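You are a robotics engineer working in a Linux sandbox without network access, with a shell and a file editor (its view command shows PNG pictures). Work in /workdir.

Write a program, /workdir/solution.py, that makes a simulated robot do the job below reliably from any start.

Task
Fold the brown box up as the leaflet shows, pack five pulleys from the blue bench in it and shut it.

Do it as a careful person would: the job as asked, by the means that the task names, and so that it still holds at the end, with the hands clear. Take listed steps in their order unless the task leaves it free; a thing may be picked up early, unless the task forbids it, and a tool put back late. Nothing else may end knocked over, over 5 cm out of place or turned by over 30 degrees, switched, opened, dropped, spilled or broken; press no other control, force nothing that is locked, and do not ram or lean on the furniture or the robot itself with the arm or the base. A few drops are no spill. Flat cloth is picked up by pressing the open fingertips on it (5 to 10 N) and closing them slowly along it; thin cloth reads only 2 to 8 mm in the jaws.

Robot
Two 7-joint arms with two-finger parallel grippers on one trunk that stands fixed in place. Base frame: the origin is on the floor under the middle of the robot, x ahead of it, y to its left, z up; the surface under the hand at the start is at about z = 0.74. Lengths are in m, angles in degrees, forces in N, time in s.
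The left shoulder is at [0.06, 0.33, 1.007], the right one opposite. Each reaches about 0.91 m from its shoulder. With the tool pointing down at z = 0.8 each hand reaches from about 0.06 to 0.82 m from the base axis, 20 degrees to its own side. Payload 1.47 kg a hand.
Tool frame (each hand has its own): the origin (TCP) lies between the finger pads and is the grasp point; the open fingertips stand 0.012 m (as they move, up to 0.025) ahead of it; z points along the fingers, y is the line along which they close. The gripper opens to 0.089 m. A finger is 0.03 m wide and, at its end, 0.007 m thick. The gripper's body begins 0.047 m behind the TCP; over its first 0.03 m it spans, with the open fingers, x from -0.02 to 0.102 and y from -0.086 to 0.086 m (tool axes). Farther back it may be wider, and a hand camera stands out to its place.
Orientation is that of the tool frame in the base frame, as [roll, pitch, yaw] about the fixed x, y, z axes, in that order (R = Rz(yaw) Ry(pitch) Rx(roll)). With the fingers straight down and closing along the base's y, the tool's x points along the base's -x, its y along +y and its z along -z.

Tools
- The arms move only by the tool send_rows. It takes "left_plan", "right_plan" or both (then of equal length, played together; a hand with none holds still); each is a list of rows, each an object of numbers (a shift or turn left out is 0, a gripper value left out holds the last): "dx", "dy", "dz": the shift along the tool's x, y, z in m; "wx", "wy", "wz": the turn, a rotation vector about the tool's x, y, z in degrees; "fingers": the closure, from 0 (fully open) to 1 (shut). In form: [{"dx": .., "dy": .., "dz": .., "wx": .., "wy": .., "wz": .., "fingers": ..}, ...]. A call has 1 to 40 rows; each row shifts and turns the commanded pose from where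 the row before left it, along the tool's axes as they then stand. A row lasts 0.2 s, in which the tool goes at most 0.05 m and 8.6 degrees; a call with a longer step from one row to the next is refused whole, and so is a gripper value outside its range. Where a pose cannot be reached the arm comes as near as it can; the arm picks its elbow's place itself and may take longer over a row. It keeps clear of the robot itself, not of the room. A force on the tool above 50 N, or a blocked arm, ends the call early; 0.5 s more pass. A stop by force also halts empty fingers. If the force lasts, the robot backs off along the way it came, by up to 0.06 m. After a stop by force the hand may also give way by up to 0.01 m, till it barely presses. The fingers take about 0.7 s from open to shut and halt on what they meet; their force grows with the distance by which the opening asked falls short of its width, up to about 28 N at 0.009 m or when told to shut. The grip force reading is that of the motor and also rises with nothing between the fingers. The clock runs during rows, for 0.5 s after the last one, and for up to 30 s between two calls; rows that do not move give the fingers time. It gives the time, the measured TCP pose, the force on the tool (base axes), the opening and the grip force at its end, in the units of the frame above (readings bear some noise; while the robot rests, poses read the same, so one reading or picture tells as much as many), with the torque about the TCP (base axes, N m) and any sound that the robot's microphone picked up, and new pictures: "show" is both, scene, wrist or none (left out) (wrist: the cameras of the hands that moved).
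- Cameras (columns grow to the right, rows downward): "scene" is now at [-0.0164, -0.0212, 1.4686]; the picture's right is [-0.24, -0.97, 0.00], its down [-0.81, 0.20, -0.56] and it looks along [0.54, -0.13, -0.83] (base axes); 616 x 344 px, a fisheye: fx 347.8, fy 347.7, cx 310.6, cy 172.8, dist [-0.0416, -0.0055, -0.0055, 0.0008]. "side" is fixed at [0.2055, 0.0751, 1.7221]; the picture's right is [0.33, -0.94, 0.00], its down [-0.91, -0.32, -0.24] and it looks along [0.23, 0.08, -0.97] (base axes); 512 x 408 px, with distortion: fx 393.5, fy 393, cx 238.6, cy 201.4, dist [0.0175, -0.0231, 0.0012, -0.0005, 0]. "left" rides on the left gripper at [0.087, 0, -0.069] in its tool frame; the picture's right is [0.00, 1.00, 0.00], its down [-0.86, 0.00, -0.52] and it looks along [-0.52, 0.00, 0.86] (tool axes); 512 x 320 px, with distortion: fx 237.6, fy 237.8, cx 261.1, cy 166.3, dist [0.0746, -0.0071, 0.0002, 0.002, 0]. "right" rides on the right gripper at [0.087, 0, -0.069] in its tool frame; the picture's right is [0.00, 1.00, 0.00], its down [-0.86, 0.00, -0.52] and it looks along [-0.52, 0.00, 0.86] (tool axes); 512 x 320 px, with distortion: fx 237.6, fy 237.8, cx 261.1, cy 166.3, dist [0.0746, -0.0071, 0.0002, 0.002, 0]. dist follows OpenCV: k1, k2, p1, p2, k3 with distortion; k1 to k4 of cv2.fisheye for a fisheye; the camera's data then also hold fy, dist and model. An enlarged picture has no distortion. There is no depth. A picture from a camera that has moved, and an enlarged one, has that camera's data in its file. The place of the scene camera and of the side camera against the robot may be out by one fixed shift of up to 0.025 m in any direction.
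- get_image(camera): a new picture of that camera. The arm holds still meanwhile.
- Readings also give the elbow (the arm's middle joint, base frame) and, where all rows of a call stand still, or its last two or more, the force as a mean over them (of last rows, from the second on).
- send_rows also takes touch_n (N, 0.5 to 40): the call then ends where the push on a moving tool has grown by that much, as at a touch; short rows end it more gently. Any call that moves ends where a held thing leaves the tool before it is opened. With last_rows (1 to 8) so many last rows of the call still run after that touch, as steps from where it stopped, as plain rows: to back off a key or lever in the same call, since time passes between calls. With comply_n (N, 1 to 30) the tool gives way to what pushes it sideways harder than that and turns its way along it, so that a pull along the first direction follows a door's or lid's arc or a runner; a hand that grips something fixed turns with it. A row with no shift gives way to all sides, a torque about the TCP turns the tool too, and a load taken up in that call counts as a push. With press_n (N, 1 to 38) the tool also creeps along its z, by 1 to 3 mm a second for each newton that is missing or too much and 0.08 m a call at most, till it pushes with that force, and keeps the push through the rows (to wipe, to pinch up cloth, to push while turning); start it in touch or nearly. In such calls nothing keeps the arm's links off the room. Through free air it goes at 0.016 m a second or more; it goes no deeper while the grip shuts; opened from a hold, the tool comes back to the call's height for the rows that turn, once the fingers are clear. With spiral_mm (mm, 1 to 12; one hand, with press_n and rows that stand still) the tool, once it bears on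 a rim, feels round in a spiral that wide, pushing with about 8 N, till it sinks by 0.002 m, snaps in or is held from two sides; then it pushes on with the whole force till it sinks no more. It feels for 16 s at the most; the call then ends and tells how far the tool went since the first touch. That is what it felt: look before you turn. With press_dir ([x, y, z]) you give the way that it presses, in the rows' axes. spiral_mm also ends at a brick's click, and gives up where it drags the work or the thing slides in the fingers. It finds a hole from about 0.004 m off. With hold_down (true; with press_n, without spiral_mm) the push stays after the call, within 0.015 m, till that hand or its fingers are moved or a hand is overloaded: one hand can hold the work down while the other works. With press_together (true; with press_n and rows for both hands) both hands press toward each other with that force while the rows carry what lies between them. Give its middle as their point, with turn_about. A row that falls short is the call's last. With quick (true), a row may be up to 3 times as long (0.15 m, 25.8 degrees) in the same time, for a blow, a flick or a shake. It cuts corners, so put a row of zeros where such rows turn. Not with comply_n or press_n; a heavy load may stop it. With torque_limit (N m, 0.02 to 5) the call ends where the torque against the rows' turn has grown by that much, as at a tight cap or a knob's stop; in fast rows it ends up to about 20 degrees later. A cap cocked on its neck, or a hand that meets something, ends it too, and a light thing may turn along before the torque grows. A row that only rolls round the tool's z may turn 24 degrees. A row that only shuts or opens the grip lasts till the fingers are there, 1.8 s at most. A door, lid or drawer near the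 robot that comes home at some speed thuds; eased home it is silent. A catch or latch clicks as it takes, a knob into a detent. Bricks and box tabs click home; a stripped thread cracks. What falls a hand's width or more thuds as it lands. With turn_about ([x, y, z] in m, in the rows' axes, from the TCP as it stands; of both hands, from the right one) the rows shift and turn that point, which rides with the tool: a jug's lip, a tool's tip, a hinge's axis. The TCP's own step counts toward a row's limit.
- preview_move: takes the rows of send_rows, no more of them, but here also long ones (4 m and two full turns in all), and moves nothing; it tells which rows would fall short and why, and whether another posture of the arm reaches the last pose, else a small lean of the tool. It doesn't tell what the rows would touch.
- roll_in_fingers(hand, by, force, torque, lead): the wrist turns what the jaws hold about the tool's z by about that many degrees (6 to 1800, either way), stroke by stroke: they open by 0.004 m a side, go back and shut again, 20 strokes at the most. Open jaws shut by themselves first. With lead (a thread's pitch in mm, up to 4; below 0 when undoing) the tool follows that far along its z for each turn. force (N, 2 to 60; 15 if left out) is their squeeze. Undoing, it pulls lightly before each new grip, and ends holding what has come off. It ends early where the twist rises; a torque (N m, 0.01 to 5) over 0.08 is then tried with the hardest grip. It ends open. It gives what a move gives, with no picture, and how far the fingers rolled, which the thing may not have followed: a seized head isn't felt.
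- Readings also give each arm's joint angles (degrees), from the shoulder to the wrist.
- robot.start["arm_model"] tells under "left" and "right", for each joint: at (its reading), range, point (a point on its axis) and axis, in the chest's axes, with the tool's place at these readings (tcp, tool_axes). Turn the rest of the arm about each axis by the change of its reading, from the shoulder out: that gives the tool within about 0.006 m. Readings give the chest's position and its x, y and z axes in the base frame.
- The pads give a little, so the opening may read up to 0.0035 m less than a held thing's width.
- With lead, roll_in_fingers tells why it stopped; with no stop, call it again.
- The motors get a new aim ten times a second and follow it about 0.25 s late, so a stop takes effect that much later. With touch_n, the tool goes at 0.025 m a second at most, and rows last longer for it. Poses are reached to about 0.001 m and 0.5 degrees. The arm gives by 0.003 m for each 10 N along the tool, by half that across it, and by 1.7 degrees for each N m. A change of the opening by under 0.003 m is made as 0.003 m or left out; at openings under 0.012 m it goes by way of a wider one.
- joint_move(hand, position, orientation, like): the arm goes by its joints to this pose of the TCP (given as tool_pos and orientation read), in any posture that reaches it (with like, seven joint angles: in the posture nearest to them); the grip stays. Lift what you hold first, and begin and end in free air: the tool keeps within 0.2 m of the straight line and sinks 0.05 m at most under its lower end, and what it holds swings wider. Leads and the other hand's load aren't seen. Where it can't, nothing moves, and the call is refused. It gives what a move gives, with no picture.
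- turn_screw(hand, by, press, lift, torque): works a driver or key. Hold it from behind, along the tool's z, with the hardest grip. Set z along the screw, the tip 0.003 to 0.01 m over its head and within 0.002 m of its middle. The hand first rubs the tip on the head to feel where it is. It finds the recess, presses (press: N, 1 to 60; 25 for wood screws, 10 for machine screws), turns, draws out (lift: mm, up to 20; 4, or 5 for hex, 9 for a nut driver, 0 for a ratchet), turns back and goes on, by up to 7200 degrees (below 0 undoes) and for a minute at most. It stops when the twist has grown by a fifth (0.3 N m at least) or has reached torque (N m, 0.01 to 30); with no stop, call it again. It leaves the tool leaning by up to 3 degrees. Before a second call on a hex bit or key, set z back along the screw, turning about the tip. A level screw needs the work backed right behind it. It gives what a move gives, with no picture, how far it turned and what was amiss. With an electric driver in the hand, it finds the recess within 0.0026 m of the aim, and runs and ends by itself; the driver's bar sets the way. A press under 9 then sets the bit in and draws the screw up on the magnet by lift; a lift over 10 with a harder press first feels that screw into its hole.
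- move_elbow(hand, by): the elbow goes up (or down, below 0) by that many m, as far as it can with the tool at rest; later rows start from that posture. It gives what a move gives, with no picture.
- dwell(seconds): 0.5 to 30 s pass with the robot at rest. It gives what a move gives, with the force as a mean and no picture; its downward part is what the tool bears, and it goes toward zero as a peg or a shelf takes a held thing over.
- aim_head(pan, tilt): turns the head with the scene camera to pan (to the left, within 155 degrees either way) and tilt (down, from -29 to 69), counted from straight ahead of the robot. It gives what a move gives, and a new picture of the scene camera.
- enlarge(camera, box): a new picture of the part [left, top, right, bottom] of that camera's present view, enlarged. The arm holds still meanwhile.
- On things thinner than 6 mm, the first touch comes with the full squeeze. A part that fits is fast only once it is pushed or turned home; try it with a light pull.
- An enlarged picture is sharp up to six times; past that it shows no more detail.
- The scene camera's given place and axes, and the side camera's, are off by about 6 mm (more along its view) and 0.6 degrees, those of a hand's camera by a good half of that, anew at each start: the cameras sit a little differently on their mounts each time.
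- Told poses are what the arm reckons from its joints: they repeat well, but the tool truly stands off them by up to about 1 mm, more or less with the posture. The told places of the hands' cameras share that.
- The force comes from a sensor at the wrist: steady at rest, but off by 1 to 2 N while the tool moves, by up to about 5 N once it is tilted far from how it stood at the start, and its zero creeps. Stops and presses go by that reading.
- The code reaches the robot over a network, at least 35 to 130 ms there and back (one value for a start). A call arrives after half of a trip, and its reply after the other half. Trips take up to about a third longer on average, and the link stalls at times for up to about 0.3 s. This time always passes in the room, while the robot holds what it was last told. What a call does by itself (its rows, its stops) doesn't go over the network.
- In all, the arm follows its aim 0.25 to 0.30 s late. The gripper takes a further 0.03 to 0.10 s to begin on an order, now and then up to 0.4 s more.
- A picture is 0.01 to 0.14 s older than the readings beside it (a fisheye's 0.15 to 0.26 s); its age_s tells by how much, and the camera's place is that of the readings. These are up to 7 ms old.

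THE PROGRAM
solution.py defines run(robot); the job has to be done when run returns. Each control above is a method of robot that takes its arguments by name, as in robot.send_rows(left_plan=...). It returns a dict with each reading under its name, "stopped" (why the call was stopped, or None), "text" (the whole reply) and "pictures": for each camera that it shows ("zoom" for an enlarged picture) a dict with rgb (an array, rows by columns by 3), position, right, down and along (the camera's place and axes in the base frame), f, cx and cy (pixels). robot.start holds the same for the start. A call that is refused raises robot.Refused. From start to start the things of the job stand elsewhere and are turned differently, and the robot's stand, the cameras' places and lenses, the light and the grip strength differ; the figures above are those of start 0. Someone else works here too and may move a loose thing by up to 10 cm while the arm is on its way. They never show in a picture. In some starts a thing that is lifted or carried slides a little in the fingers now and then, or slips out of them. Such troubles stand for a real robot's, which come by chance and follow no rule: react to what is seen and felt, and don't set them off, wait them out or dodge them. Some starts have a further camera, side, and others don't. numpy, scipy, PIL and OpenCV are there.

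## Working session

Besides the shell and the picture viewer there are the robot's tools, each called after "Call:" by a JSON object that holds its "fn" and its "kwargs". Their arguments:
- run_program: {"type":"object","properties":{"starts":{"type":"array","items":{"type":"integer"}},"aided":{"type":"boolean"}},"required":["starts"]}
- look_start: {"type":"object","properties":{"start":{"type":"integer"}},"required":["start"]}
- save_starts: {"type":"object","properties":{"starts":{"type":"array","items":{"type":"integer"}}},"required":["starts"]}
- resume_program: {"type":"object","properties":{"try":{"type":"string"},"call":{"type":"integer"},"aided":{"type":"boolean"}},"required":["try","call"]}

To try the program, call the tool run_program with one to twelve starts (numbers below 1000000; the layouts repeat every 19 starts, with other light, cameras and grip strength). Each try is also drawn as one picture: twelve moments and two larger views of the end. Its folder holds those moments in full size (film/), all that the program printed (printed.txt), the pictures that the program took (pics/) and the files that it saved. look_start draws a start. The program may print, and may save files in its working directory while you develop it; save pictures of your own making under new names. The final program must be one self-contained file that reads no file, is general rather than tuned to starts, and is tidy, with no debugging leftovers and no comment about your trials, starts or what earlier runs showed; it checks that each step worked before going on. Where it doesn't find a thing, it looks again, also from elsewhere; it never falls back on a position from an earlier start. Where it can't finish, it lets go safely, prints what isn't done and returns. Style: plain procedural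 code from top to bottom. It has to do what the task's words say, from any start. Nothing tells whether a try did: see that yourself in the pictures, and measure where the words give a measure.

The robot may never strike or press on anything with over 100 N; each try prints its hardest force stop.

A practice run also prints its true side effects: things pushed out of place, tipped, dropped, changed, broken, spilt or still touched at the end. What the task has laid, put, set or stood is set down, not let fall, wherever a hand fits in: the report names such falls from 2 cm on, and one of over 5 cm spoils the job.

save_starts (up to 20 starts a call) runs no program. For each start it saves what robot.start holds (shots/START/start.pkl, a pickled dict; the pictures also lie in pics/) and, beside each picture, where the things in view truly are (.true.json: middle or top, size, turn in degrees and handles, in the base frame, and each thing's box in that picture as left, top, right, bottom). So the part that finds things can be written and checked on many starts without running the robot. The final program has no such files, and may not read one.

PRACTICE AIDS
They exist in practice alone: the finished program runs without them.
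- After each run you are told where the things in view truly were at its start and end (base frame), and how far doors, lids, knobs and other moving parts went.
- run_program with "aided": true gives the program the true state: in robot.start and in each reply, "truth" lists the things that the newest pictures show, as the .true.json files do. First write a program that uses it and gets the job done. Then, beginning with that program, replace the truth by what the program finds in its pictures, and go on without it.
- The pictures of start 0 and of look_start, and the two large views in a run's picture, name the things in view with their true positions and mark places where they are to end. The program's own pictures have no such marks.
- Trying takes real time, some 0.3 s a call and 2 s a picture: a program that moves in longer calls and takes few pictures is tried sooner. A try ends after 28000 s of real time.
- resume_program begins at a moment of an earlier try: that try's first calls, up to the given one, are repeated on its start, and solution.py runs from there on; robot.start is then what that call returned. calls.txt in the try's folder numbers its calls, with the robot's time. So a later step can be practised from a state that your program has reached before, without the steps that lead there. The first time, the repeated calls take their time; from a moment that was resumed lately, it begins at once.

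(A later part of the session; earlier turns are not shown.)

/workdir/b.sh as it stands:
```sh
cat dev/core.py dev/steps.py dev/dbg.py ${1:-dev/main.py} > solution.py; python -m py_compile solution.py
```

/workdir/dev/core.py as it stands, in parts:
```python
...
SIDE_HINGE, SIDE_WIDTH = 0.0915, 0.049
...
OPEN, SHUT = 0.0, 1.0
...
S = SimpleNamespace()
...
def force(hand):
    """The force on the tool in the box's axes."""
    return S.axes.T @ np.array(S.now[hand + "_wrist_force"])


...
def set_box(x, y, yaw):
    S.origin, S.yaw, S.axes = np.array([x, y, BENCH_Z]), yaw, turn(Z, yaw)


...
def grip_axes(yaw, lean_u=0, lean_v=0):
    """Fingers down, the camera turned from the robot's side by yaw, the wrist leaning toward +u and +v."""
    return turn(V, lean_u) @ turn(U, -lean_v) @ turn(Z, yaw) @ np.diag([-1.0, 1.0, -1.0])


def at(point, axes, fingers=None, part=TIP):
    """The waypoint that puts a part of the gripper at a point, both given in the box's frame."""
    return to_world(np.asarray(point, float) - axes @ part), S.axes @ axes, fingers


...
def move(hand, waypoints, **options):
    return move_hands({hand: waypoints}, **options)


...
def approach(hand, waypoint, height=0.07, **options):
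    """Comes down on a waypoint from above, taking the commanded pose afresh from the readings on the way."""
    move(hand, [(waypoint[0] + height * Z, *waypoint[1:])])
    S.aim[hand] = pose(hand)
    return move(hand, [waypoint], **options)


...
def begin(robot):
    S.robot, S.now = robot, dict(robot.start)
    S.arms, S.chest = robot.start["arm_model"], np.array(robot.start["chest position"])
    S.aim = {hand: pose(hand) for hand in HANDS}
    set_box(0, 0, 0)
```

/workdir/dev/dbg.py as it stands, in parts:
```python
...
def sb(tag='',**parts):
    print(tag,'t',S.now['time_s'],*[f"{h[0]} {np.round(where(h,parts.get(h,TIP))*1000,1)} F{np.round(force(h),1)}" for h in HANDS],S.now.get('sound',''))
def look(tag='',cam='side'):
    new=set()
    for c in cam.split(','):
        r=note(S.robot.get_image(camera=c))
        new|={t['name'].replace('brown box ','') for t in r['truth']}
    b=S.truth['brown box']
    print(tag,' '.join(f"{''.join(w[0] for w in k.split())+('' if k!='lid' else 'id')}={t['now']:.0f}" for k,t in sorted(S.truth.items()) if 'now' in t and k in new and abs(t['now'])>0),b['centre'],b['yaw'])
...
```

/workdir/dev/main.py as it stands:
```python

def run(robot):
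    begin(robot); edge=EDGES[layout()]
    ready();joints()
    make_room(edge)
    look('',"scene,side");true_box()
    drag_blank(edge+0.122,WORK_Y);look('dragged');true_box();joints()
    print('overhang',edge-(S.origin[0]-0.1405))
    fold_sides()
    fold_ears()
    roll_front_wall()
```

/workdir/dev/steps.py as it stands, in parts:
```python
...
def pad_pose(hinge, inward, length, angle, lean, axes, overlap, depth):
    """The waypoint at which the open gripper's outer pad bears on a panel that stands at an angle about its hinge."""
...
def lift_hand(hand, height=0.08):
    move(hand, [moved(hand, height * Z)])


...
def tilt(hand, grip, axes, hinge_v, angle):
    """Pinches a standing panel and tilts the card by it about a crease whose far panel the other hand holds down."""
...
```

View /workdir/runs/026_start0/film.png

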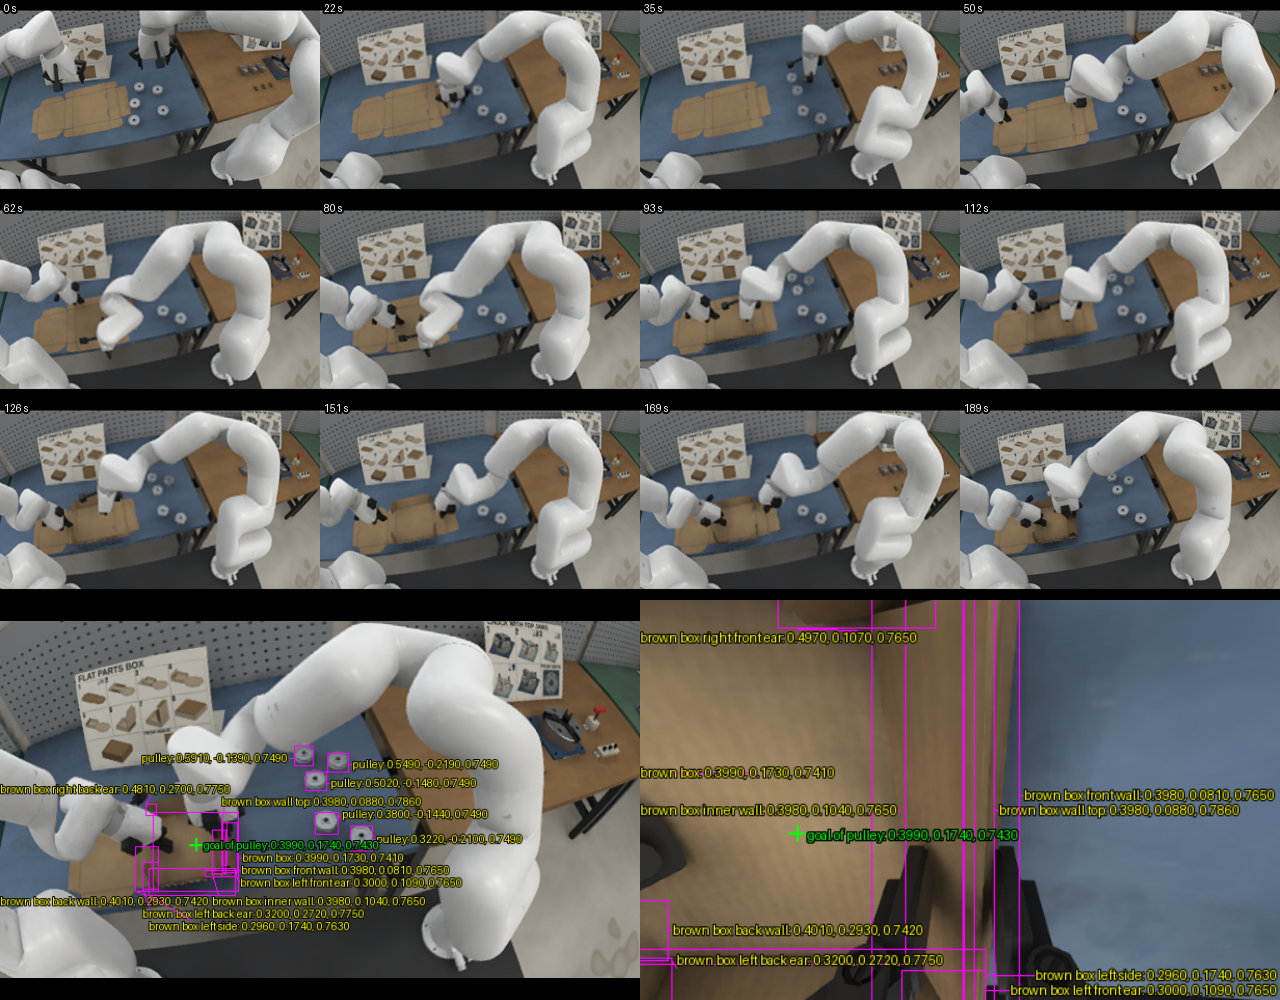

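```bash
cd /workdir && cat tmp/mont.py && python - <<'E'
from PIL import Image
import glob
fs=['118','129','135','146','148','150','152','154','158']
ims=[]
for f in fs:
    im=Image.open(f'runs/026_start0/pics/{f}_side.png')
    print(im.size)
    ims.append(im.crop((90,110,290,260)).resize((600,450),Image.LANCZOS))
W=Image.new('RGB',(1800,1350))
for i,im in enumerate(ims): W.paste(im,((i%3)*600,(i//3)*450))
W.save('tmp/a.png')
E
cat runs/026_start0/calls.txt | tail -80 | cut -c1-100
```

```text
import sys
from PIL import Image, ImageDraw
def mont(files,out,cols=3,scale=1.0):
    ims=[Image.open(f).convert('RGB') for f in files]
    w=max(i.width for i in ims);h=max(i.height for i in ims)
    w=int(w*scale);h=int(h*scale)
    rows=(len(ims)+cols-1)//cols
    M=Image.new('RGB',(w*cols,h*rows))
    for k,(i,f) in enumerate(zip(ims,files)):
        i=i.resize((int(i.width*scale),int(i.height*scale)),Image.LANCZOS)
        ImageDraw.Draw(i).text((2,2),'/'.join(f.split('/')[-3:]),fill=(255,255,0))
        M.paste(i,((k%cols)*w,(k//cols)*h))
    M.save(out)
if __name__=='__main__':
    mont(sys.argv[4:],sys.argv[1],int(sys.argv[2]),float(sys.argv[3]))
(512, 408)
(512, 408)
(512, 408)
(512, 408)
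(512, 408)
(512, 408)
(512, 408)
(512, 408)
(512, 408)
54 84.1 s send_rows
55 86.2 s send_rows
56 87.4 s send_rows
57 88.4 s send_rows
58 88.5 s get_image
59 90.1 s send_rows
60 91.2 s send_rows
61 93.0 s send_rows
62 93.8 s send_rows
63 94.9 s send_rows
64 96.1 s send_rows
65 97.2 s send_rows
66 98.4 s send_rows
67 101.7 s send_rows
68 103.0 s send_rows
69 104.9 s send_rows
70 105.9 s send_rows
71 106.0 s get_image
72 107.3 s send_rows
73 108.3 s send_rows
74 111.8 s send_rows
75 113.4 s send_rows
76 115.2 s send_rows
77 116.2 s send_rows
78 119.7 s send_rows
79 121.1 s send_rows
80 122.1 s send_rows
81 122.3 s get_image
82 123.3 s send_rows
83 124.4 s send_rows
84 126.2 s send_rows
85 127.0 s send_rows
86 128.1 s send_rows
87 129.5 s send_rows
88 130.7 s send_rows
89 134.2 s send_rows
90 135.8 s send_rows
91 137.4 s send_rows
92 138.6 s send_rows
93 142.0 s send_rows
94 143.6 s send_rows
95 144.7 s send_rows
96 144.8 s get_image
97 147.8 s send_rows
98 149.0 s send_rows
99 150.9 s send_rows
100 151.7 s send_rows
101 152.8 s send_rows
102 154.0 s send_rows
103 155.0 s send_rows
104 156.3 s send_rows
105 158.5 s send_rows
106 158.6 s get_image
107 160.5 s send_rows
108 162.2 s send_rows
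109 163.3 s send_rows
110 164.7 s send_rows
111 164.8 s get_image
112 167.9 s send_rows
113 168.9 s send_rows
114 170.8 s send_rows
115 171.6 s send_rows
116 172.7 s send_rows
117 173.7 s send_rows
118 174.9 s send_rows
119 178.5 s send_rows
120 178.6 s get_image
121 180.1 s send_rows
122 180.2 s get_image
123 181.6 s send_rows
124 181.8 s get_image
125 183.0 s send_rows
126 183.1 s get_image
127 184.2 s send_rows
128 184.3 s get_image
129 185.3 s send_rows
130 185.4 s get_image
131 186.7 s send_rows
132 186.8 s get_image
133 188.5 s send_rows
```

View /workdir/tmp/a.png

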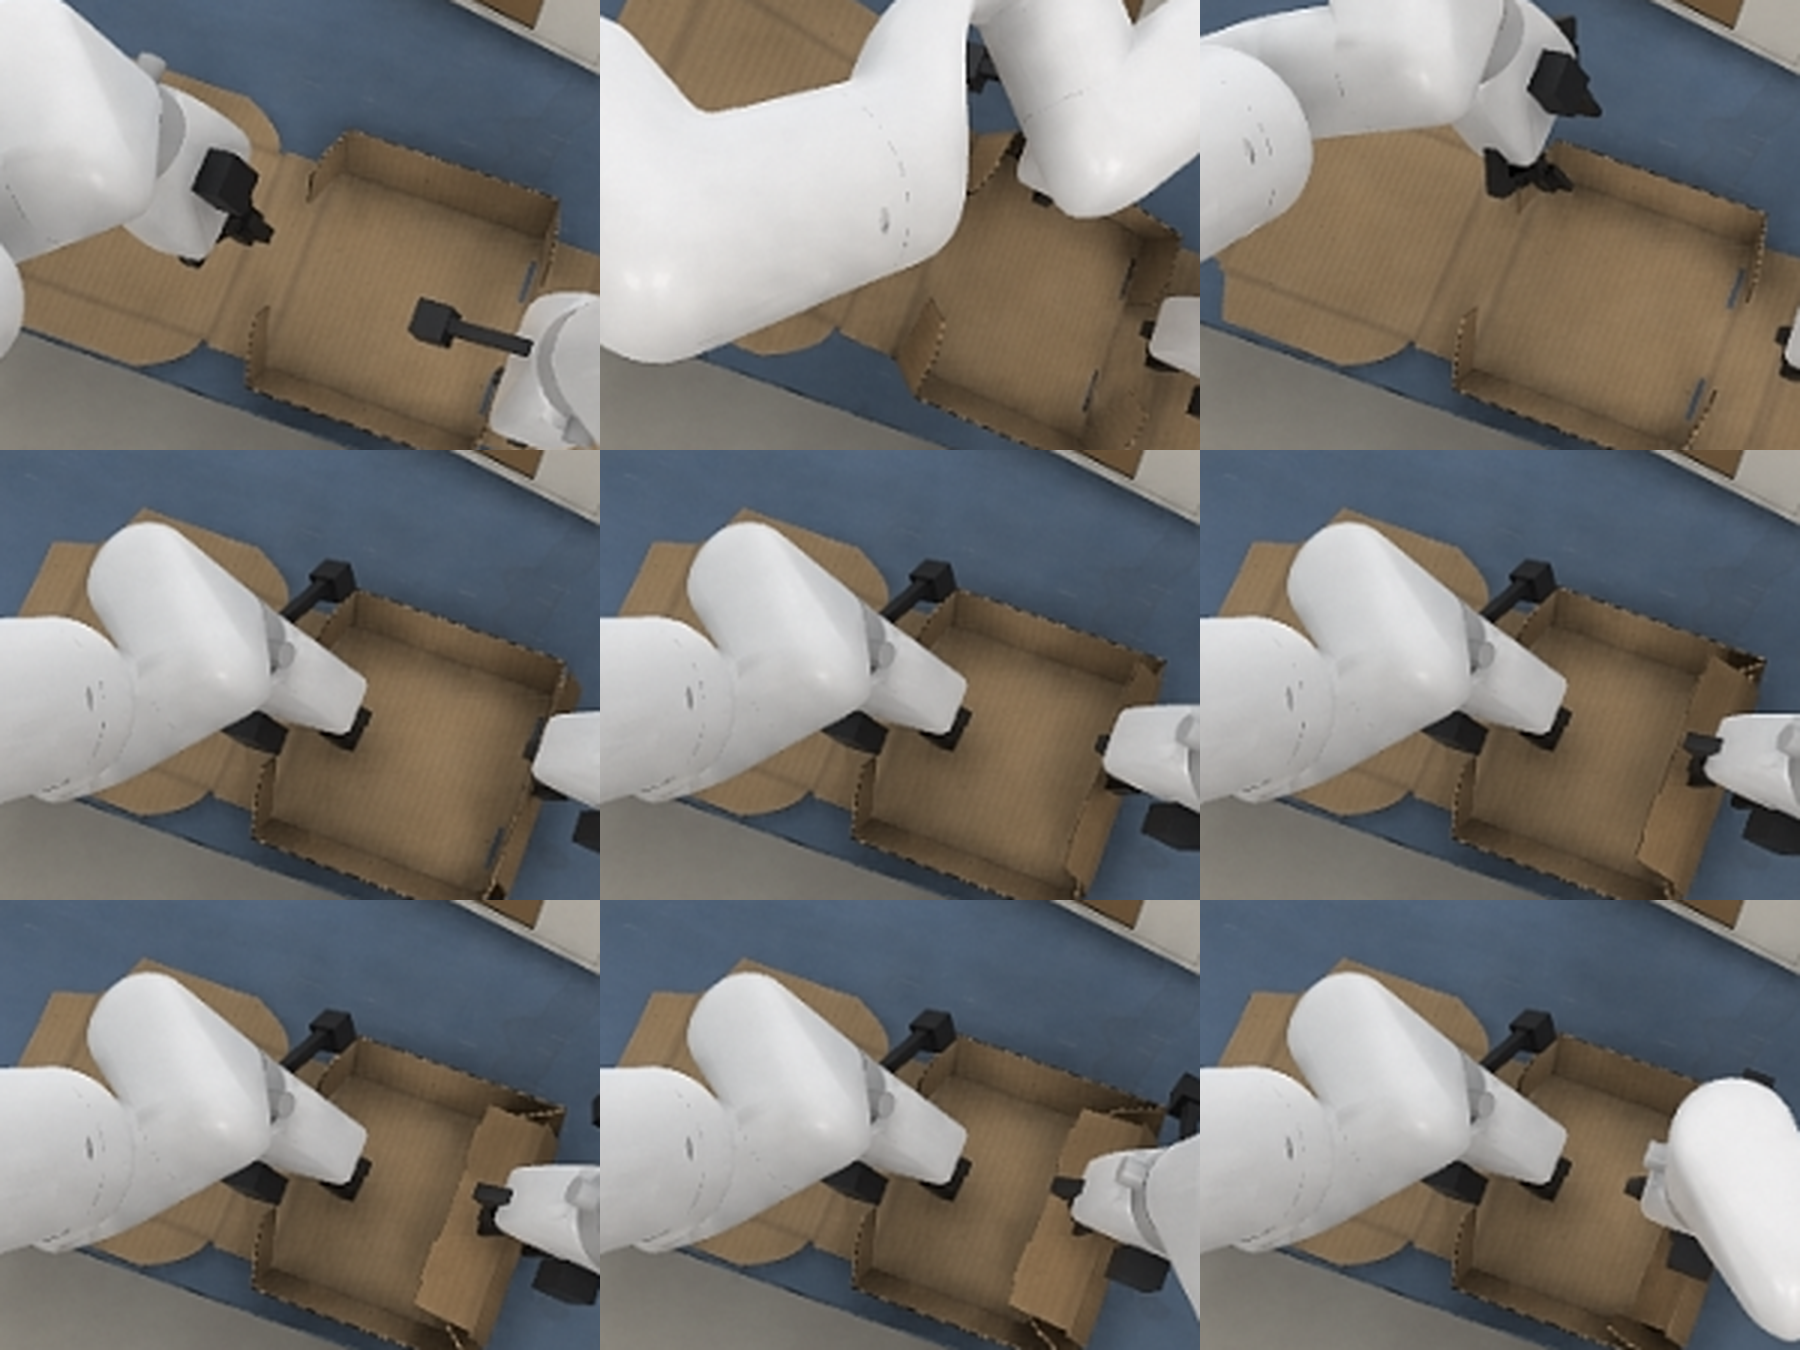

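```bash
cd /workdir && sed -n 30,56p runs/026_start0/calls.txt | tr '\n' ';'; echo; grep -n "peak\|near\|far" runs/023_start4/printed.txt | head -20
cat > dev/m2.py <<'E'

def run(robot):
    begin(robot); set_box(0.403,0.183,0)
    hinge=np.array([-SIDE_HINGE, -0.05, 0]);axes=grip_axes(270, 0, -20)
    def pad(angle, depth):
        return pad_pose(hinge, U, SIDE_WIDTH, angle, 0, axes, 0.011, depth)
    pad(130,0);sb('now',right=S.part);look('')
    for a in (140,148,156,164,172,180,188):
        move("right",[pad(a,0.0)]*2,step=0.004)
        sb(a,right=S.part);look(a)
        if np.linalg.norm(force('right'))>33:break
    move("right", [pad(a, -0.002) for a in np.linspace(150, 70, 5)], step=0.02)
    lift_hand("right", 0.05);look('after')
E
sh b.sh dev/m2.py
```

```text
30 50.0 s get_image;31 50.2 s get_image;32 50.3 s get_image;33 52.7 s send_rows;34 53.8 s send_rows;35 55.6 s send_rows;36 56.5 s send_rows;37 57.5 s send_rows;38 60.5 s send_rows;39 61.6 s send_rows;40 62.6 s send_rows;41 65.3 s send_rows;42 68.1 s send_rows;43 70.2 s send_rows;44 70.3 s get_image;45 71.5 s send_rows;46 72.6 s send_rows;47 74.4 s send_rows;48 75.2 s send_rows;49 76.3 s send_rows;50 77.3 s send_rows;51 78.4 s send_rows;52 79.6 s send_rows;53 82.9 s send_rows;54 84.1 s send_rows;55 86.2 s send_rows;56 87.4 s send_rows;
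33:peak bw=1 lbe=-26 lfe=-26 ls=147 rbe=1 rs=15 wt=0 [0.354, 0.185, 0.741] -1.0
43:peak bw=1 lfe=-12 ls=74 rbe=-25 rfe=-25 rs=147 wt=0 [0.349, 0.187, 0.741] 1.0
```

Call:
{"fn": "resume_program", "kwargs": {"try": "026_start0", "call": 53, "aided": true}}

```text
start 0: the program ran to its end; ended at 96 s after 18 calls; force stops 0; side effects: parts box is still touched; picture: runs/027_start0/film.png
truly, at the start (base frame, m): brown box middle [0.485, 0.201, 0.741], turned 1.0 degrees; pulley middle [0.38, -0.144, 0.749], turned -88.0 degrees; brown box inside top [0.485, 0.203, 0.743], turned 1.0 degrees; pulley middle [0.361, -0.007, 0.749], turned -87.0 degrees; pulley middle [0.502, -0.148, 0.749], turned -13.0 degrees; pulley middle [0.45, -0.025, 0.749], turned -40.0 degrees; pulley middle [0.542, -0.063, 0.749], turned 5.0 degrees; brown box left side middle [0.369, 0.2, 0.741], turned to 0.0 degrees (shut 90.0, open 0.0); brown box inner wall middle [0.487, 0.026, 0.741], turned to 0.0 degrees (shut 90.0, open 0.0); brown box left front ear middle [0.371, 0.077, 0.741], turned to -0.0 degrees (shut 90.0, open 0.0); brown box front wall middle [0.486, 0.081, 0.741], turned to -0.0 degrees (shut 90.0, open 0.0); brown box left back ear middle [0.368, 0.32, 0.741], turned to 0.0 degrees (shut 90.0, open 0.0); brown box back wall middle [0.483, 0.322, 0.741], turned to -0.0 degrees (shut 90.0, open 0.0); brown box wall top middle [0.487, 0.053, 0.741], turned to -0.0 degrees (shut 90.0, open 0.0); brown box right side middle [0.601, 0.203, 0.741], turned to 0.0 degrees (shut 90.0, open 0.0); brown box right front ear middle [0.602, 0.08, 0.741], turned to -0.0 degrees (shut 90.0, open 0.0)
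truly, at the end (base frame, m): brown box middle [0.404, 0.184, 0.741], turned 0.0 degrees; pulley middle [0.322, -0.21, 0.749], turned -87.0 degrees; brown box inside top [0.404, 0.186, 0.743], turned 0.0 degrees; pulley middle [0.591, -0.139, 0.749], turned -41.0 degrees; pulley middle [0.549, -0.219, 0.749], turned 85.0 degrees; pulley middle [0.38, -0.144, 0.749], turned -88.0 degrees; pulley middle [0.502, -0.148, 0.749], turned -13.0 degrees; brown box back wall middle [0.404, 0.305, 0.742], turned to 1.1 degrees (shut 90.0, open 0.0); brown box left side middle [0.314, 0.183, 0.766], turned to 92.9 degrees (shut 90.0, open 0.0); brown box left front ear middle [0.296, 0.068, 0.766], turned to -40.5 degrees (shut 90.0, open 0.0); brown box left back ear middle [0.296, 0.297, 0.766], turned to -40.5 degrees (shut 90.0, open 0.0); brown box right back ear middle [0.518, 0.305, 0.748], turned to 1.3 degrees (shut 90.0, open 0.0); brown box right side middle [0.519, 0.184, 0.748], turned to 15.4 degrees (shut 90.0, open 0.0); brown box front wall middle [0.405, 0.063, 0.742], turned to 0.1 degrees (shut 90.0, open 0.0); brown box wall top middle [0.405, 0.036, 0.742], turned to 0.0 degrees (shut 90.0, open 0.0); brown box lid middle [0.403, 0.42, 0.742], turned to -1.3 degrees (shut 90.0, open 0.0)
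truly, parts that move: brown box left side turns from 90 (shut) to 0 (open) degrees: 0 at the start, 0 to 161.4 on the way, 92.9 at the end; brown box inner wall turns from 90 (shut) to 0 (open) degrees: 0 at the start, 0 to 0 on the way, 0 at the end; brown box left front ear turns from 90 (shut) to 0 (open) degrees: -0 at the start, -78.9 to -0 on the way, -40.5 at the end; brown box front wall turns from 90 (shut) to 0 (open) degrees: -0 at the start, -0 to 0.5 on the way, 0.1 at the end; brown box left back ear turns from 90 (shut) to 0 (open) degrees: 0 at the start, -78.9 to 0.6 on the way, -40.5 at the end; brown box back wall turns from 90 (shut) to 0 (open) degrees: -0 at the start, -0 to 19.3 on the way, 1.1 at the end; brown box wall top turns from 90 (shut) to 0 (open) degrees: -0 at the start, -0 to -0 on the way, 0 at the end; brown box right side turns from 90 (shut) to 0 (open) degrees: 0 at the start, -0.1 to 49.7 on the way, 15.4 at the end
now t 82.9 l [-0.2 58.1  7.5] F[-0.4 -1.7 34.3] r [-65.8 -48.8  31.3] F[-3.1 -1.3  3.8] 
 bw=1 fw=0 lbe=-1 ls=131 rbe=1 rs=15 [0.404, 0.184, 0.741] 0.0
140 t 84.0 l [-0.2 58.1  7.5] F[-0.7 -2.  34.2] r [-64.  -49.1  29.9] F[-2.4  0.9  4.5] 
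140 bw=1 fw=0 lbe=-2 lfe=-0 ls=134 rbe=1 rs=15 [0.404, 0.184, 0.741] 0.0
148 t 85.4 l [-0.2 58.1  7.5] F[-0.3 -1.9 33.8] r [-61.9 -48.8  27.7] F[-3.8 -0.2  8.7] 
148 bw=1 fw=0 lbe=-8 lfe=-8 ls=139 rbe=1 rs=15 [0.404, 0.184, 0.741] 0.0
156 t 86.8 l [-0.2 58.1  7.5] F[ 0.1 -1.6 33.9] r [-59.7 -48.9  25.2] F[-4.7 -1.5 13.3] 
156 bw=1 fw=0 lbe=-20 lfe=-20 ls=144 rbe=1 rs=15 [0.404, 0.184, 0.741] 0.0
164 t 88.1 l [-0.1 58.2  7.5] F[ 0.2 -1.4 33.4] r [-58.7 -48.8  22.4] F[-6.3 -3.7 15.9] 
164 bw=1 fw=0 lbe=-33 lfe=-33 ls=148 rbe=1 rs=15 [0.404, 0.184, 0.741] 0.0
172 t 89.5 l [-0.  58.2  7.5] F[ 0.3 -1.8 33.7] r [-56.5 -48.4  15.7] F[-5.8 -2.5 13.3] 
172 bw=1 fw=0 lbe=-71 lfe=-71 ls=159 rbe=1 rs=15 [0.404, 0.184, 0.741] 0.0
180 t 90.9 l [-0.  58.2  7.5] F[ 0.8 -1.7 32.8] r [-58.4 -47.7  13.2] F[-9.4 -4.7 18.9] 
180 bw=1 fw=0 lbe=-78 lfe=-78 ls=161 rbe=1 rs=15 [0.404, 0.184, 0.741] 0.0
188 t 92.2 l [ 0.1 58.2  7.5] F[-0.5  0.  35.7] r [-58.3 -47.7  12.4] F[-9.1 -6.3 26.7] 
188 bw=1 fw=0 lbe=-79 lfe=-79 ls=161 rbe=1 rs=15 [0.404, 0.184, 0.741] 0.0
after bw=1 fw=0 lbe=-40 lfe=-40 ls=93 lid=-1 rbe=1 rs=15 [0.404, 0.184, 0.741] 0.0
```

```bash
cd /workdir && cat > dev/m2.py <<'E'

def run(robot):
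    begin(robot); set_box(0.403,0.183,0)
    hinge=np.array([-SIDE_HINGE, -0.05, 0]);axes=grip_axes(270, 0, -20)
    def pad(angle, depth):
        return pad_pose(hinge, U, SIDE_WIDTH, angle, 0, axes, 0.011, depth)
    pad(130,0)
    def release():
        move("right", [pad(a, 0.0) for a in np.linspace(130, 50, 6)], step=0.02)
        look('   released');robot.dwell(seconds=3);look('   later')
        move("right", [pad(a, 0.002) for a in np.linspace(60, 130, 6)], step=0.02)
    release()
    robot.dwell(seconds=8);look('held');release()
    for a in (150,160,165,169,173,180):
        move("right",[pad(b,0.0) for b in (140,a,a)],step=0.004)
        sb(a,right=S.part);look(a)
        release()
    move("right", [pad(a, -0.002) for a in np.linspace(130, 70, 5)], step=0.02)
    lift_hand("right", 0.05);look('after')
    ax=grip_axes(270,0,-15)
    approach("right",at([-0.15,-0.13,0.008],ax,SHUT))
    move("right",[at([-0.115,-0.135,0.008],ax,SHUT),at([-0.09,-0.135,0.008],ax,SHUT)],step=0.01);look('ear pushed')
    move("right",[at([-0.13,-0.135,0.008],ax,SHUT)],step=0.01);look('ear left')
E
sh b.sh dev/m2.py
```

```text
(no output)
```

Call:
{"fn": "resume_program", "kwargs": {"try": "026_start0", "call": 53, "aided": true}}

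```text
start 0: the program ran to its end; ended at 176 s after 63 calls; force stops 0; side effects: parts box is still touched; picture: runs/028_start0/film.png
truly, at the start (base frame, m): brown box middle [0.485, 0.201, 0.741], turned 1.0 degrees; pulley middle [0.38, -0.144, 0.749], turned -88.0 degrees; brown box inside top [0.485, 0.203, 0.743], turned 1.0 degrees; pulley middle [0.361, -0.007, 0.749], turned -87.0 degrees; pulley middle [0.502, -0.148, 0.749], turned -13.0 degrees; pulley middle [0.45, -0.025, 0.749], turned -40.0 degrees; pulley middle [0.542, -0.063, 0.749], turned 5.0 degrees; brown box left side middle [0.369, 0.2, 0.741], turned to 0.0 degrees (shut 90.0, open 0.0); brown box inner wall middle [0.487, 0.026, 0.741], turned to 0.0 degrees (shut 90.0, open 0.0); brown box left front ear middle [0.371, 0.077, 0.741], turned to -0.0 degrees (shut 90.0, open 0.0); brown box front wall middle [0.486, 0.081, 0.741], turned to -0.0 degrees (shut 90.0, open 0.0); brown box left back ear middle [0.368, 0.32, 0.741], turned to 0.0 degrees (shut 90.0, open 0.0); brown box back wall middle [0.483, 0.322, 0.741], turned to -0.0 degrees (shut 90.0, open 0.0); brown box wall top middle [0.487, 0.053, 0.741], turned to -0.0 degrees (shut 90.0, open 0.0); brown box right side middle [0.601, 0.203, 0.741], turned to 0.0 degrees (shut 90.0, open 0.0); brown box right front ear middle [0.602, 0.08, 0.741], turned to -0.0 degrees (shut 90.0, open 0.0)
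truly, at the end (base frame, m): brown box middle [0.405, 0.184, 0.741], turned 0.0 degrees; pulley middle [0.322, -0.21, 0.749], turned -87.0 degrees; brown box inside top [0.405, 0.186, 0.743], turned 0.0 degrees; pulley middle [0.591, -0.139, 0.749], turned -41.0 degrees; pulley middle [0.549, -0.219, 0.749], turned 85.0 degrees; pulley middle [0.38, -0.144, 0.749], turned -88.0 degrees; pulley middle [0.502, -0.148, 0.749], turned -13.0 degrees; brown box left front ear middle [0.316, 0.061, 0.765], turned to 2.4 degrees (shut 90.0, open 0.0); brown box back wall middle [0.405, 0.305, 0.742], turned to 1.1 degrees (shut 90.0, open 0.0); brown box left side middle [0.315, 0.184, 0.766], turned to 92.3 degrees (shut 90.0, open 0.0); brown box left back ear middle [0.298, 0.298, 0.766], turned to -37.9 degrees (shut 90.0, open 0.0); brown box right back ear middle [0.519, 0.305, 0.748], turned to 1.3 degrees (shut 90.0, open 0.0); brown box right side middle [0.52, 0.185, 0.748], turned to 15.4 degrees (shut 90.0, open 0.0); brown box wall top middle [0.406, 0.036, 0.742], turned to 0.0 degrees (shut 90.0, open 0.0); brown box front wall middle [0.406, 0.063, 0.742], turned to 0.1 degrees (shut 90.0, open 0.0); brown box inner wall middle [0.406, 0.009, 0.742], turned to 0.0 degrees (shut 90.0, open 0.0)
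truly, parts that move: brown box left side turns from 90 (shut) to 0 (open) degrees: 0 at the start, 0 to 160.6 on the way, 92.3 at the end; brown box inner wall turns from 90 (shut) to 0 (open) degrees: 0 at the start, 0 to 0 on the way, 0 at the end; brown box left front ear turns from 90 (shut) to 0 (open) degrees: -0 at the start, -77.3 to 18 on the way, 2.4 at the end; brown box front wall turns from 90 (shut) to 0 (open) degrees: -0 at the start, -0 to 0.2 on the way, 0.1 at the end; brown box left back ear turns from 90 (shut) to 0 (open) degrees: 0 at the start, -77.2 to 0 on the way, -37.9 at the end; brown box back wall turns from 90 (shut) to 0 (open) degrees: -0 at the start, -0 to 1.1 on the way, 1.1 at the end; brown box wall top turns from 90 (shut) to 0 (open) degrees: -0 at the start, -0 to -0 on the way, 0 at the end; brown box right side turns from 90 (shut) to 0 (open) degrees: 0 at the start, 0 to 15.4 on the way, 15.4 at the end
rs=15 [0.404, 0.184, 0.741] 0.0
   later bw=1 fw=0 lbe=-1 ls=66 rbe=1 rs=15 [0.404, 0.184, 0.741] 0.0
held bw=1 fw=0 lbe=-1 ls=128 rbe=1 rs=15 [0.404, 0.184, 0.741] 0.0
   released bw=1 fw=0 lbe=-1 ls=74 rbe=1 rs=15 [0.404, 0.184, 0.741] 0.0
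   later bw=1 fw=0 lbe=-1 ls=74 rbe=1 rs=15 [0.404, 0.184, 0.741] 0.0
150 t 108.4 l [ 0.2 58.3  7.5] F[ 0.2  0.1 33.6] r [-62.3 -50.4  26.2] F[-6.1 -3.5  8.5] 
150 bw=1 fw=0 lbe=-11 lfe=-11 ls=140 rbe=1 rs=15 [0.404, 0.184, 0.741] 0.0
   released bw=1 fw=0 lbe=-1 lfe=-0 ls=78 rbe=1 rs=15 [0.404, 0.184, 0.741] 0.0
   later bw=1 fw=0 lbe=-1 lfe=-0 ls=78 rbe=1 rs=15 [0.404, 0.184, 0.741] 0.0
160 t 118.1 l [ 0.2 58.4  7.5] F[-0.8 -0.3 36.1] r [-59.8 -50.8  23.5] F[-7.6 -5.7 15.1] 
160 bw=1 fw=0 lbe=-24 lfe=-24 ls=146 rbe=1 rs=15 [0.405, 0.184, 0.741] 0.0
   released bw=1 fw=0 lbe=-8 lfe=-8 ls=82 rbe=1 rs=15 [0.405, 0.184, 0.741] 0.0
   later bw=1 fw=0 lbe=-8 lfe=-8 ls=82 rbe=1 rs=15 [0.405, 0.184, 0.741] 0.0
165 t 128.0 l [ 0.4 58.3  7.3] F[-0.3  0.  35.8] r [-58.5 -50.6  21.4] F[-7.9 -6.  17.2] 
165 bw=1 fw=0 lbe=-34 lfe=-35 ls=149 rbe=1 rs=15 [0.405, 0.184, 0.741] 0.0
   released bw=1 fw=0 lbe=-16 lfe=-16 ls=84 rbe=1 rs=15 [0.405, 0.184, 0.741] 0.0
   later bw=1 fw=0 lbe=-16 lfe=-16 ls=84 rbe=1 rs=15 [0.405, 0.184, 0.741] 0.0
169 t 138.2 l [ 0.6 58.4  7.3] F[-0.5 -0.2 36. ] r [-57.3 -50.7  19.3] F[-7.3 -5.5 16.4] 
169 bw=1 fw=0 lbe=-52 lfe=-52 ls=154 rbe=1 rs=15 [0.405, 0.184, 0.741] 0.0
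   released bw=1 fw=0 lbe=-29 lfe=-29 ls=87 rbe=1 rs=15 [0.405, 0.184, 0.741] 0.0
   later bw=1 fw=0 lbe=-29 lfe=-29 ls=87 rbe=1 rs=15 [0.405, 0.184, 0.741] 0.0
173 t 148.6 l [ 0.7 58.4  7.3] F[-0.2  0.  35.9] r [-56.7 -50.8  15. ] F[-6.5 -5.2 14.6] 
173 bw=1 fw=0 lbe=-74 lfe=-74 ls=160 rbe=1 rs=15 [0.405, 0.184, 0.741] 0.0
   released bw=1 fw=0 lbe=-34 lfe=-34 ls=90 rbe=1 rs=15 [0.405, 0.184, 0.741] 0.0
   later bw=1 fw=0 lbe=-34 lfe=-34 ls=90 rbe=1 rs=15 [0.405, 0.184, 0.741] 0.0
180 t 159.1 l [ 0.8 58.5  7.3] F[-0.1  0.1 35.4] r [-58.4 -50.   13.1] F[-9.8 -5.6 18.7] 
180 bw=1 fw=0 lbe=-77 lfe=-77 ls=161 rbe=1 rs=15 [0.405, 0.184, 0.741] 0.0
   released bw=1 fw=0 lbe=-38 lfe=-38 ls=92 rbe=1 rs=15 [0.405, 0.184, 0.741] 0.0
   later bw=1 fw=0 lbe=-38 lfe=-38 ls=92 rbe=1 rs=15 [0.405, 0.184, 0.741] 0.0
after bw=1 fw=0 lbe=-38 lfe=-38 ls=92 lid=-1 rbe=1 rs=15 [0.405, 0.184, 0.741] 0.0
ear pushed bw=1 fw=0 lbe=-38 lfe=18 ls=92 rbe=1 rs=15 [0.405, 0.184, 0.741] 0.0
ear left bw=1 fw=0 lbe=-38 lfe=2 ls=92 rbe=1 rs=15 [0.405, 0.184, 0.741] 0.0
```

```bash
cd /workdir && head -20 runs/028_start0/printed.txt
```

```text
   released bw=1 fw=0 lbe=-1 ls=66 rbe=1 rs=15 [0.404, 0.184, 0.741] 0.0
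   later bw=1 fw=0 lbe=-1 ls=66 rbe=1 rs=15 [0.404, 0.184, 0.741] 0.0
held bw=1 fw=0 lbe=-1 ls=128 rbe=1 rs=15 [0.404, 0.184, 0.741] 0.0
   released bw=1 fw=0 lbe=-1 ls=74 rbe=1 rs=15 [0.404, 0.184, 0.741] 0.0
   later bw=1 fw=0 lbe=-1 ls=74 rbe=1 rs=15 [0.404, 0.184, 0.741] 0.0
150 t 108.4 l [ 0.2 58.3  7.5] F[ 0.2  0.1 33.6] r [-62.3 -50.4  26.2] F[-6.1 -3.5  8.5] 
150 bw=1 fw=0 lbe=-11 lfe=-11 ls=140 rbe=1 rs=15 [0.404, 0.184, 0.741] 0.0
   released bw=1 fw=0 lbe=-1 lfe=-0 ls=78 rbe=1 rs=15 [0.404, 0.184, 0.741] 0.0
   later bw=1 fw=0 lbe=-1 lfe=-0 ls=78 rbe=1 rs=15 [0.404, 0.184, 0.741] 0.0
160 t 118.1 l [ 0.2 58.4  7.5] F[-0.8 -0.3 36.1] r [-59.8 -50.8  23.5] F[-7.6 -5.7 15.1] 
160 bw=1 fw=0 lbe=-24 lfe=-24 ls=146 rbe=1 rs=15 [0.405, 0.184, 0.741] 0.0
   released bw=1 fw=0 lbe=-8 lfe=-8 ls=82 rbe=1 rs=15 [0.405, 0.184, 0.741] 0.0
   later bw=1 fw=0 lbe=-8 lfe=-8 ls=82 rbe=1 rs=15 [0.405, 0.184, 0.741] 0.0
165 t 128.0 l [ 0.4 58.3  7.3] F[-0.3  0.  35.8] r [-58.5 -50.6  21.4] F[-7.9 -6.  17.2] 
165 bw=1 fw=0 lbe=-34 lfe=-35 ls=149 rbe=1 rs=15 [0.405, 0.184, 0.741] 0.0
   released bw=1 fw=0 lbe=-16 lfe=-16 ls=84 rbe=1 rs=15 [0.405, 0.184, 0.741] 0.0
   later bw=1 fw=0 lbe=-16 lfe=-16 ls=84 rbe=1 rs=15 [0.405, 0.184, 0.741] 0.0
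169 t 138.2 l [ 0.6 58.4  7.3] F[-0.5 -0.2 36. ] r [-57.3 -50.7  19.3] F[-7.3 -5.5 16.4] 
169 bw=1 fw=0 lbe=-52 lfe=-52 ls=154 rbe=1 rs=15 [0.405, 0.184, 0.741] 0.0
   released bw=1 fw=0 lbe=-29 lfe=-29 ls=87 rbe=1 rs=15 [0.405, 0.184, 0.741] 0.0
```

```bash
cd /workdir
cat > dev/m2.py <<'E'

def run(robot):
    begin(robot); set_box(0.403,0.183,0)
    hinge=np.array([-SIDE_HINGE, -0.05, 0]);axes=grip_axes(270, 0, -20)
    def pad(angle, depth):
        return pad_pose(hinge, U, SIDE_WIDTH, angle, 0, axes, 0.011, depth)
    pad(130,0)
    def release():
        move("right", [pad(a, 0.0) for a in np.linspace(130, 50, 6)], step=0.02)
        look('   released')
        move("right", [pad(a, 0.002) for a in np.linspace(60, 134, 6)], step=0.02);look('pressed')
    release();release();release()
    for t in (2,4,8,30,30):
        robot.dwell(seconds=t);print('held',t);release()
E
sh b.sh dev/m2.py
```

```text
(no output)
```

Call:
{"fn": "resume_program", "kwargs": {"try": "026_start0", "call": 53, "aided": true}}

```text
start 0: the program ran to its end; ended at 192 s after 37 calls; force stops 0; side effects: parts box is still touched; parts box left side is still touched; picture: runs/029_start0/film.png
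truly, at the start (base frame, m): brown box middle [0.485, 0.201, 0.741], turned 1.0 degrees; pulley middle [0.38, -0.144, 0.749], turned -88.0 degrees; brown box inside top [0.485, 0.203, 0.743], turned 1.0 degrees; pulley middle [0.361, -0.007, 0.749], turned -87.0 degrees; pulley middle [0.502, -0.148, 0.749], turned -13.0 degrees; pulley middle [0.45, -0.025, 0.749], turned -40.0 degrees; pulley middle [0.542, -0.063, 0.749], turned 5.0 degrees; brown box left side middle [0.369, 0.2, 0.741], turned to 0.0 degrees (shut 90.0, open 0.0); brown box inner wall middle [0.487, 0.026, 0.741], turned to 0.0 degrees (shut 90.0, open 0.0); brown box left front ear middle [0.371, 0.077, 0.741], turned to -0.0 degrees (shut 90.0, open 0.0); brown box front wall middle [0.486, 0.081, 0.741], turned to -0.0 degrees (shut 90.0, open 0.0); brown box left back ear middle [0.368, 0.32, 0.741], turned to 0.0 degrees (shut 90.0, open 0.0); brown box back wall middle [0.483, 0.322, 0.741], turned to -0.0 degrees (shut 90.0, open 0.0); brown box wall top middle [0.487, 0.053, 0.741], turned to -0.0 degrees (shut 90.0, open 0.0); brown box right side middle [0.601, 0.203, 0.741], turned to 0.0 degrees (shut 90.0, open 0.0); brown box right front ear middle [0.602, 0.08, 0.741], turned to -0.0 degrees (shut 90.0, open 0.0)
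truly, at the end (base frame, m): brown box middle [0.405, 0.184, 0.741], turned 0.0 degrees; pulley middle [0.322, -0.21, 0.749], turned -87.0 degrees; brown box inside top [0.405, 0.186, 0.743], turned 0.0 degrees; pulley middle [0.591, -0.139, 0.749], turned -41.0 degrees; pulley middle [0.549, -0.219, 0.749], turned 85.0 degrees; pulley middle [0.38, -0.144, 0.749], turned -88.0 degrees; pulley middle [0.502, -0.148, 0.749], turned -13.0 degrees; brown box back wall middle [0.404, 0.305, 0.742], turned to 1.1 degrees (shut 90.0, open 0.0); brown box left side middle [0.33, 0.184, 0.759], turned to 132.4 degrees (shut 90.0, open 0.0); brown box front wall middle [0.405, 0.063, 0.742], turned to 0.1 degrees (shut 90.0, open 0.0); brown box left back ear middle [0.328, 0.304, 0.76], turned to -1.4 degrees (shut 90.0, open 0.0); brown box left front ear middle [0.33, 0.061, 0.759], turned to -0.1 degrees (shut 90.0, open 0.0); brown box wall top middle [0.406, 0.036, 0.742], turned to 0.0 degrees (shut 90.0, open 0.0); brown box right back ear middle [0.519, 0.305, 0.748], turned to 1.3 degrees (shut 90.0, open 0.0); brown box right side middle [0.52, 0.185, 0.748], turned to 15.4 degrees (shut 90.0, open 0.0); brown box inner wall middle [0.406, 0.009, 0.742], turned to 0.0 degrees (shut 90.0, open 0.0)
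truly, parts that move: brown box left side turns from 90 (shut) to 0 (open) degrees: 0 at the start, 0 to 133.7 on the way, 132.4 at the end; brown box inner wall turns from 90 (shut) to 0 (open) degrees: 0 at the start, 0 to 0 on the way, 0 at the end; brown box left front ear turns from 90 (shut) to 0 (open) degrees: -0 at the start, -0.1 to -0 on the way, -0.1 at the end; brown box front wall turns from 90 (shut) to 0 (open) degrees: -0 at the start, -0 to 0.2 on the way, 0.1 at the end; brown box left back ear turns from 90 (shut) to 0 (open) degrees: 0 at the start, -1.4 to 0 on the way, -1.4 at the end; brown box back wall turns from 90 (shut) to 0 (open) degrees: -0 at the start, -0 to 1.1 on the way, 1.1 at the end; brown box wall top turns from 90 (shut) to 0 (open) degrees: -0 at the start, -0 to -0 on the way, 0 at the end; brown box right side turns from 90 (shut) to 0 (open) degrees: 0 at the start, 0 to 15.4 on the way, 15.4 at the end
   released bw=1 fw=0 lbe=-1 ls=66 rbe=1 rs=15 [0.404, 0.184, 0.741] 0.0
pressed bw=1 fw=0 lbe=-1 lfe=-0 ls=132 rbe=1 rs=15 [0.404, 0.184, 0.741] 0.0
   released bw=1 fw=0 lbe=-1 lfe=-0 ls=70 rbe=1 rs=15 [0.404, 0.184, 0.741] 0.0
pressed bw=1 fw=0 lbe=-1 lfe=-0 ls=132 rbe=1 rs=15 [0.404, 0.184, 0.741] 0.0
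   released bw=1 fw=0 lbe=-1 lfe=-0 ls=72 rbe=1 rs=15 [0.404, 0.184, 0.741] 0.0
pressed bw=1 fw=0 lbe=-1 lfe=-0 ls=134 rbe=1 rs=15 [0.404, 0.184, 0.741] 0.0
held 2
   released bw=1 fw=0 lbe=-1 lfe=-0 ls=77 rbe=1 rs=15 [0.404, 0.184, 0.741] 0.0
pressed bw=1 fw=0 lbe=-1 lfe=-0 ls=133 rbe=1 rs=15 [0.404, 0.184, 0.741] 0.0
held 4
   released bw=1 fw=0 lbe=-1 lfe=-0 ls=79 rbe=1 rs=15 [0.404, 0.184, 0.741] 0.0
pressed bw=1 fw=0 lbe=-1 lfe=-0 ls=133 rbe=1 rs=15 [0.404, 0.184, 0.741] 0.0
held 8
   released bw=1 fw=0 lbe=-1 lfe=-0 ls=79 rbe=1 rs=15 [0.404, 0.184, 0.741] 0.0
pressed bw=1 fw=0 lbe=-1 lfe=-0 ls=133 rbe=1 rs=15 [0.404, 0.184, 0.741] 0.0
held 30
   released bw=1 fw=0 lbe=-1 lfe=-0 ls=79 rbe=1 rs=15 [0.405, 0.184, 0.741] 0.0
pressed bw=1 fw=0 lbe=-1 lfe=-0 ls=134 rbe=1 rs=15 [0.405, 0.184, 0.741] 0.0
held 30
   released bw=1 fw=0 lbe=-1 lfe=-0 ls=79 rbe=1 rs=15 [0.405, 0.184, 0.741] 0.0
pressed bw=1 fw=0 lbe=-1 lfe=-0 ls=132 rbe=1 rs=15 [0.405, 0.184, 0.741] 0.0
```

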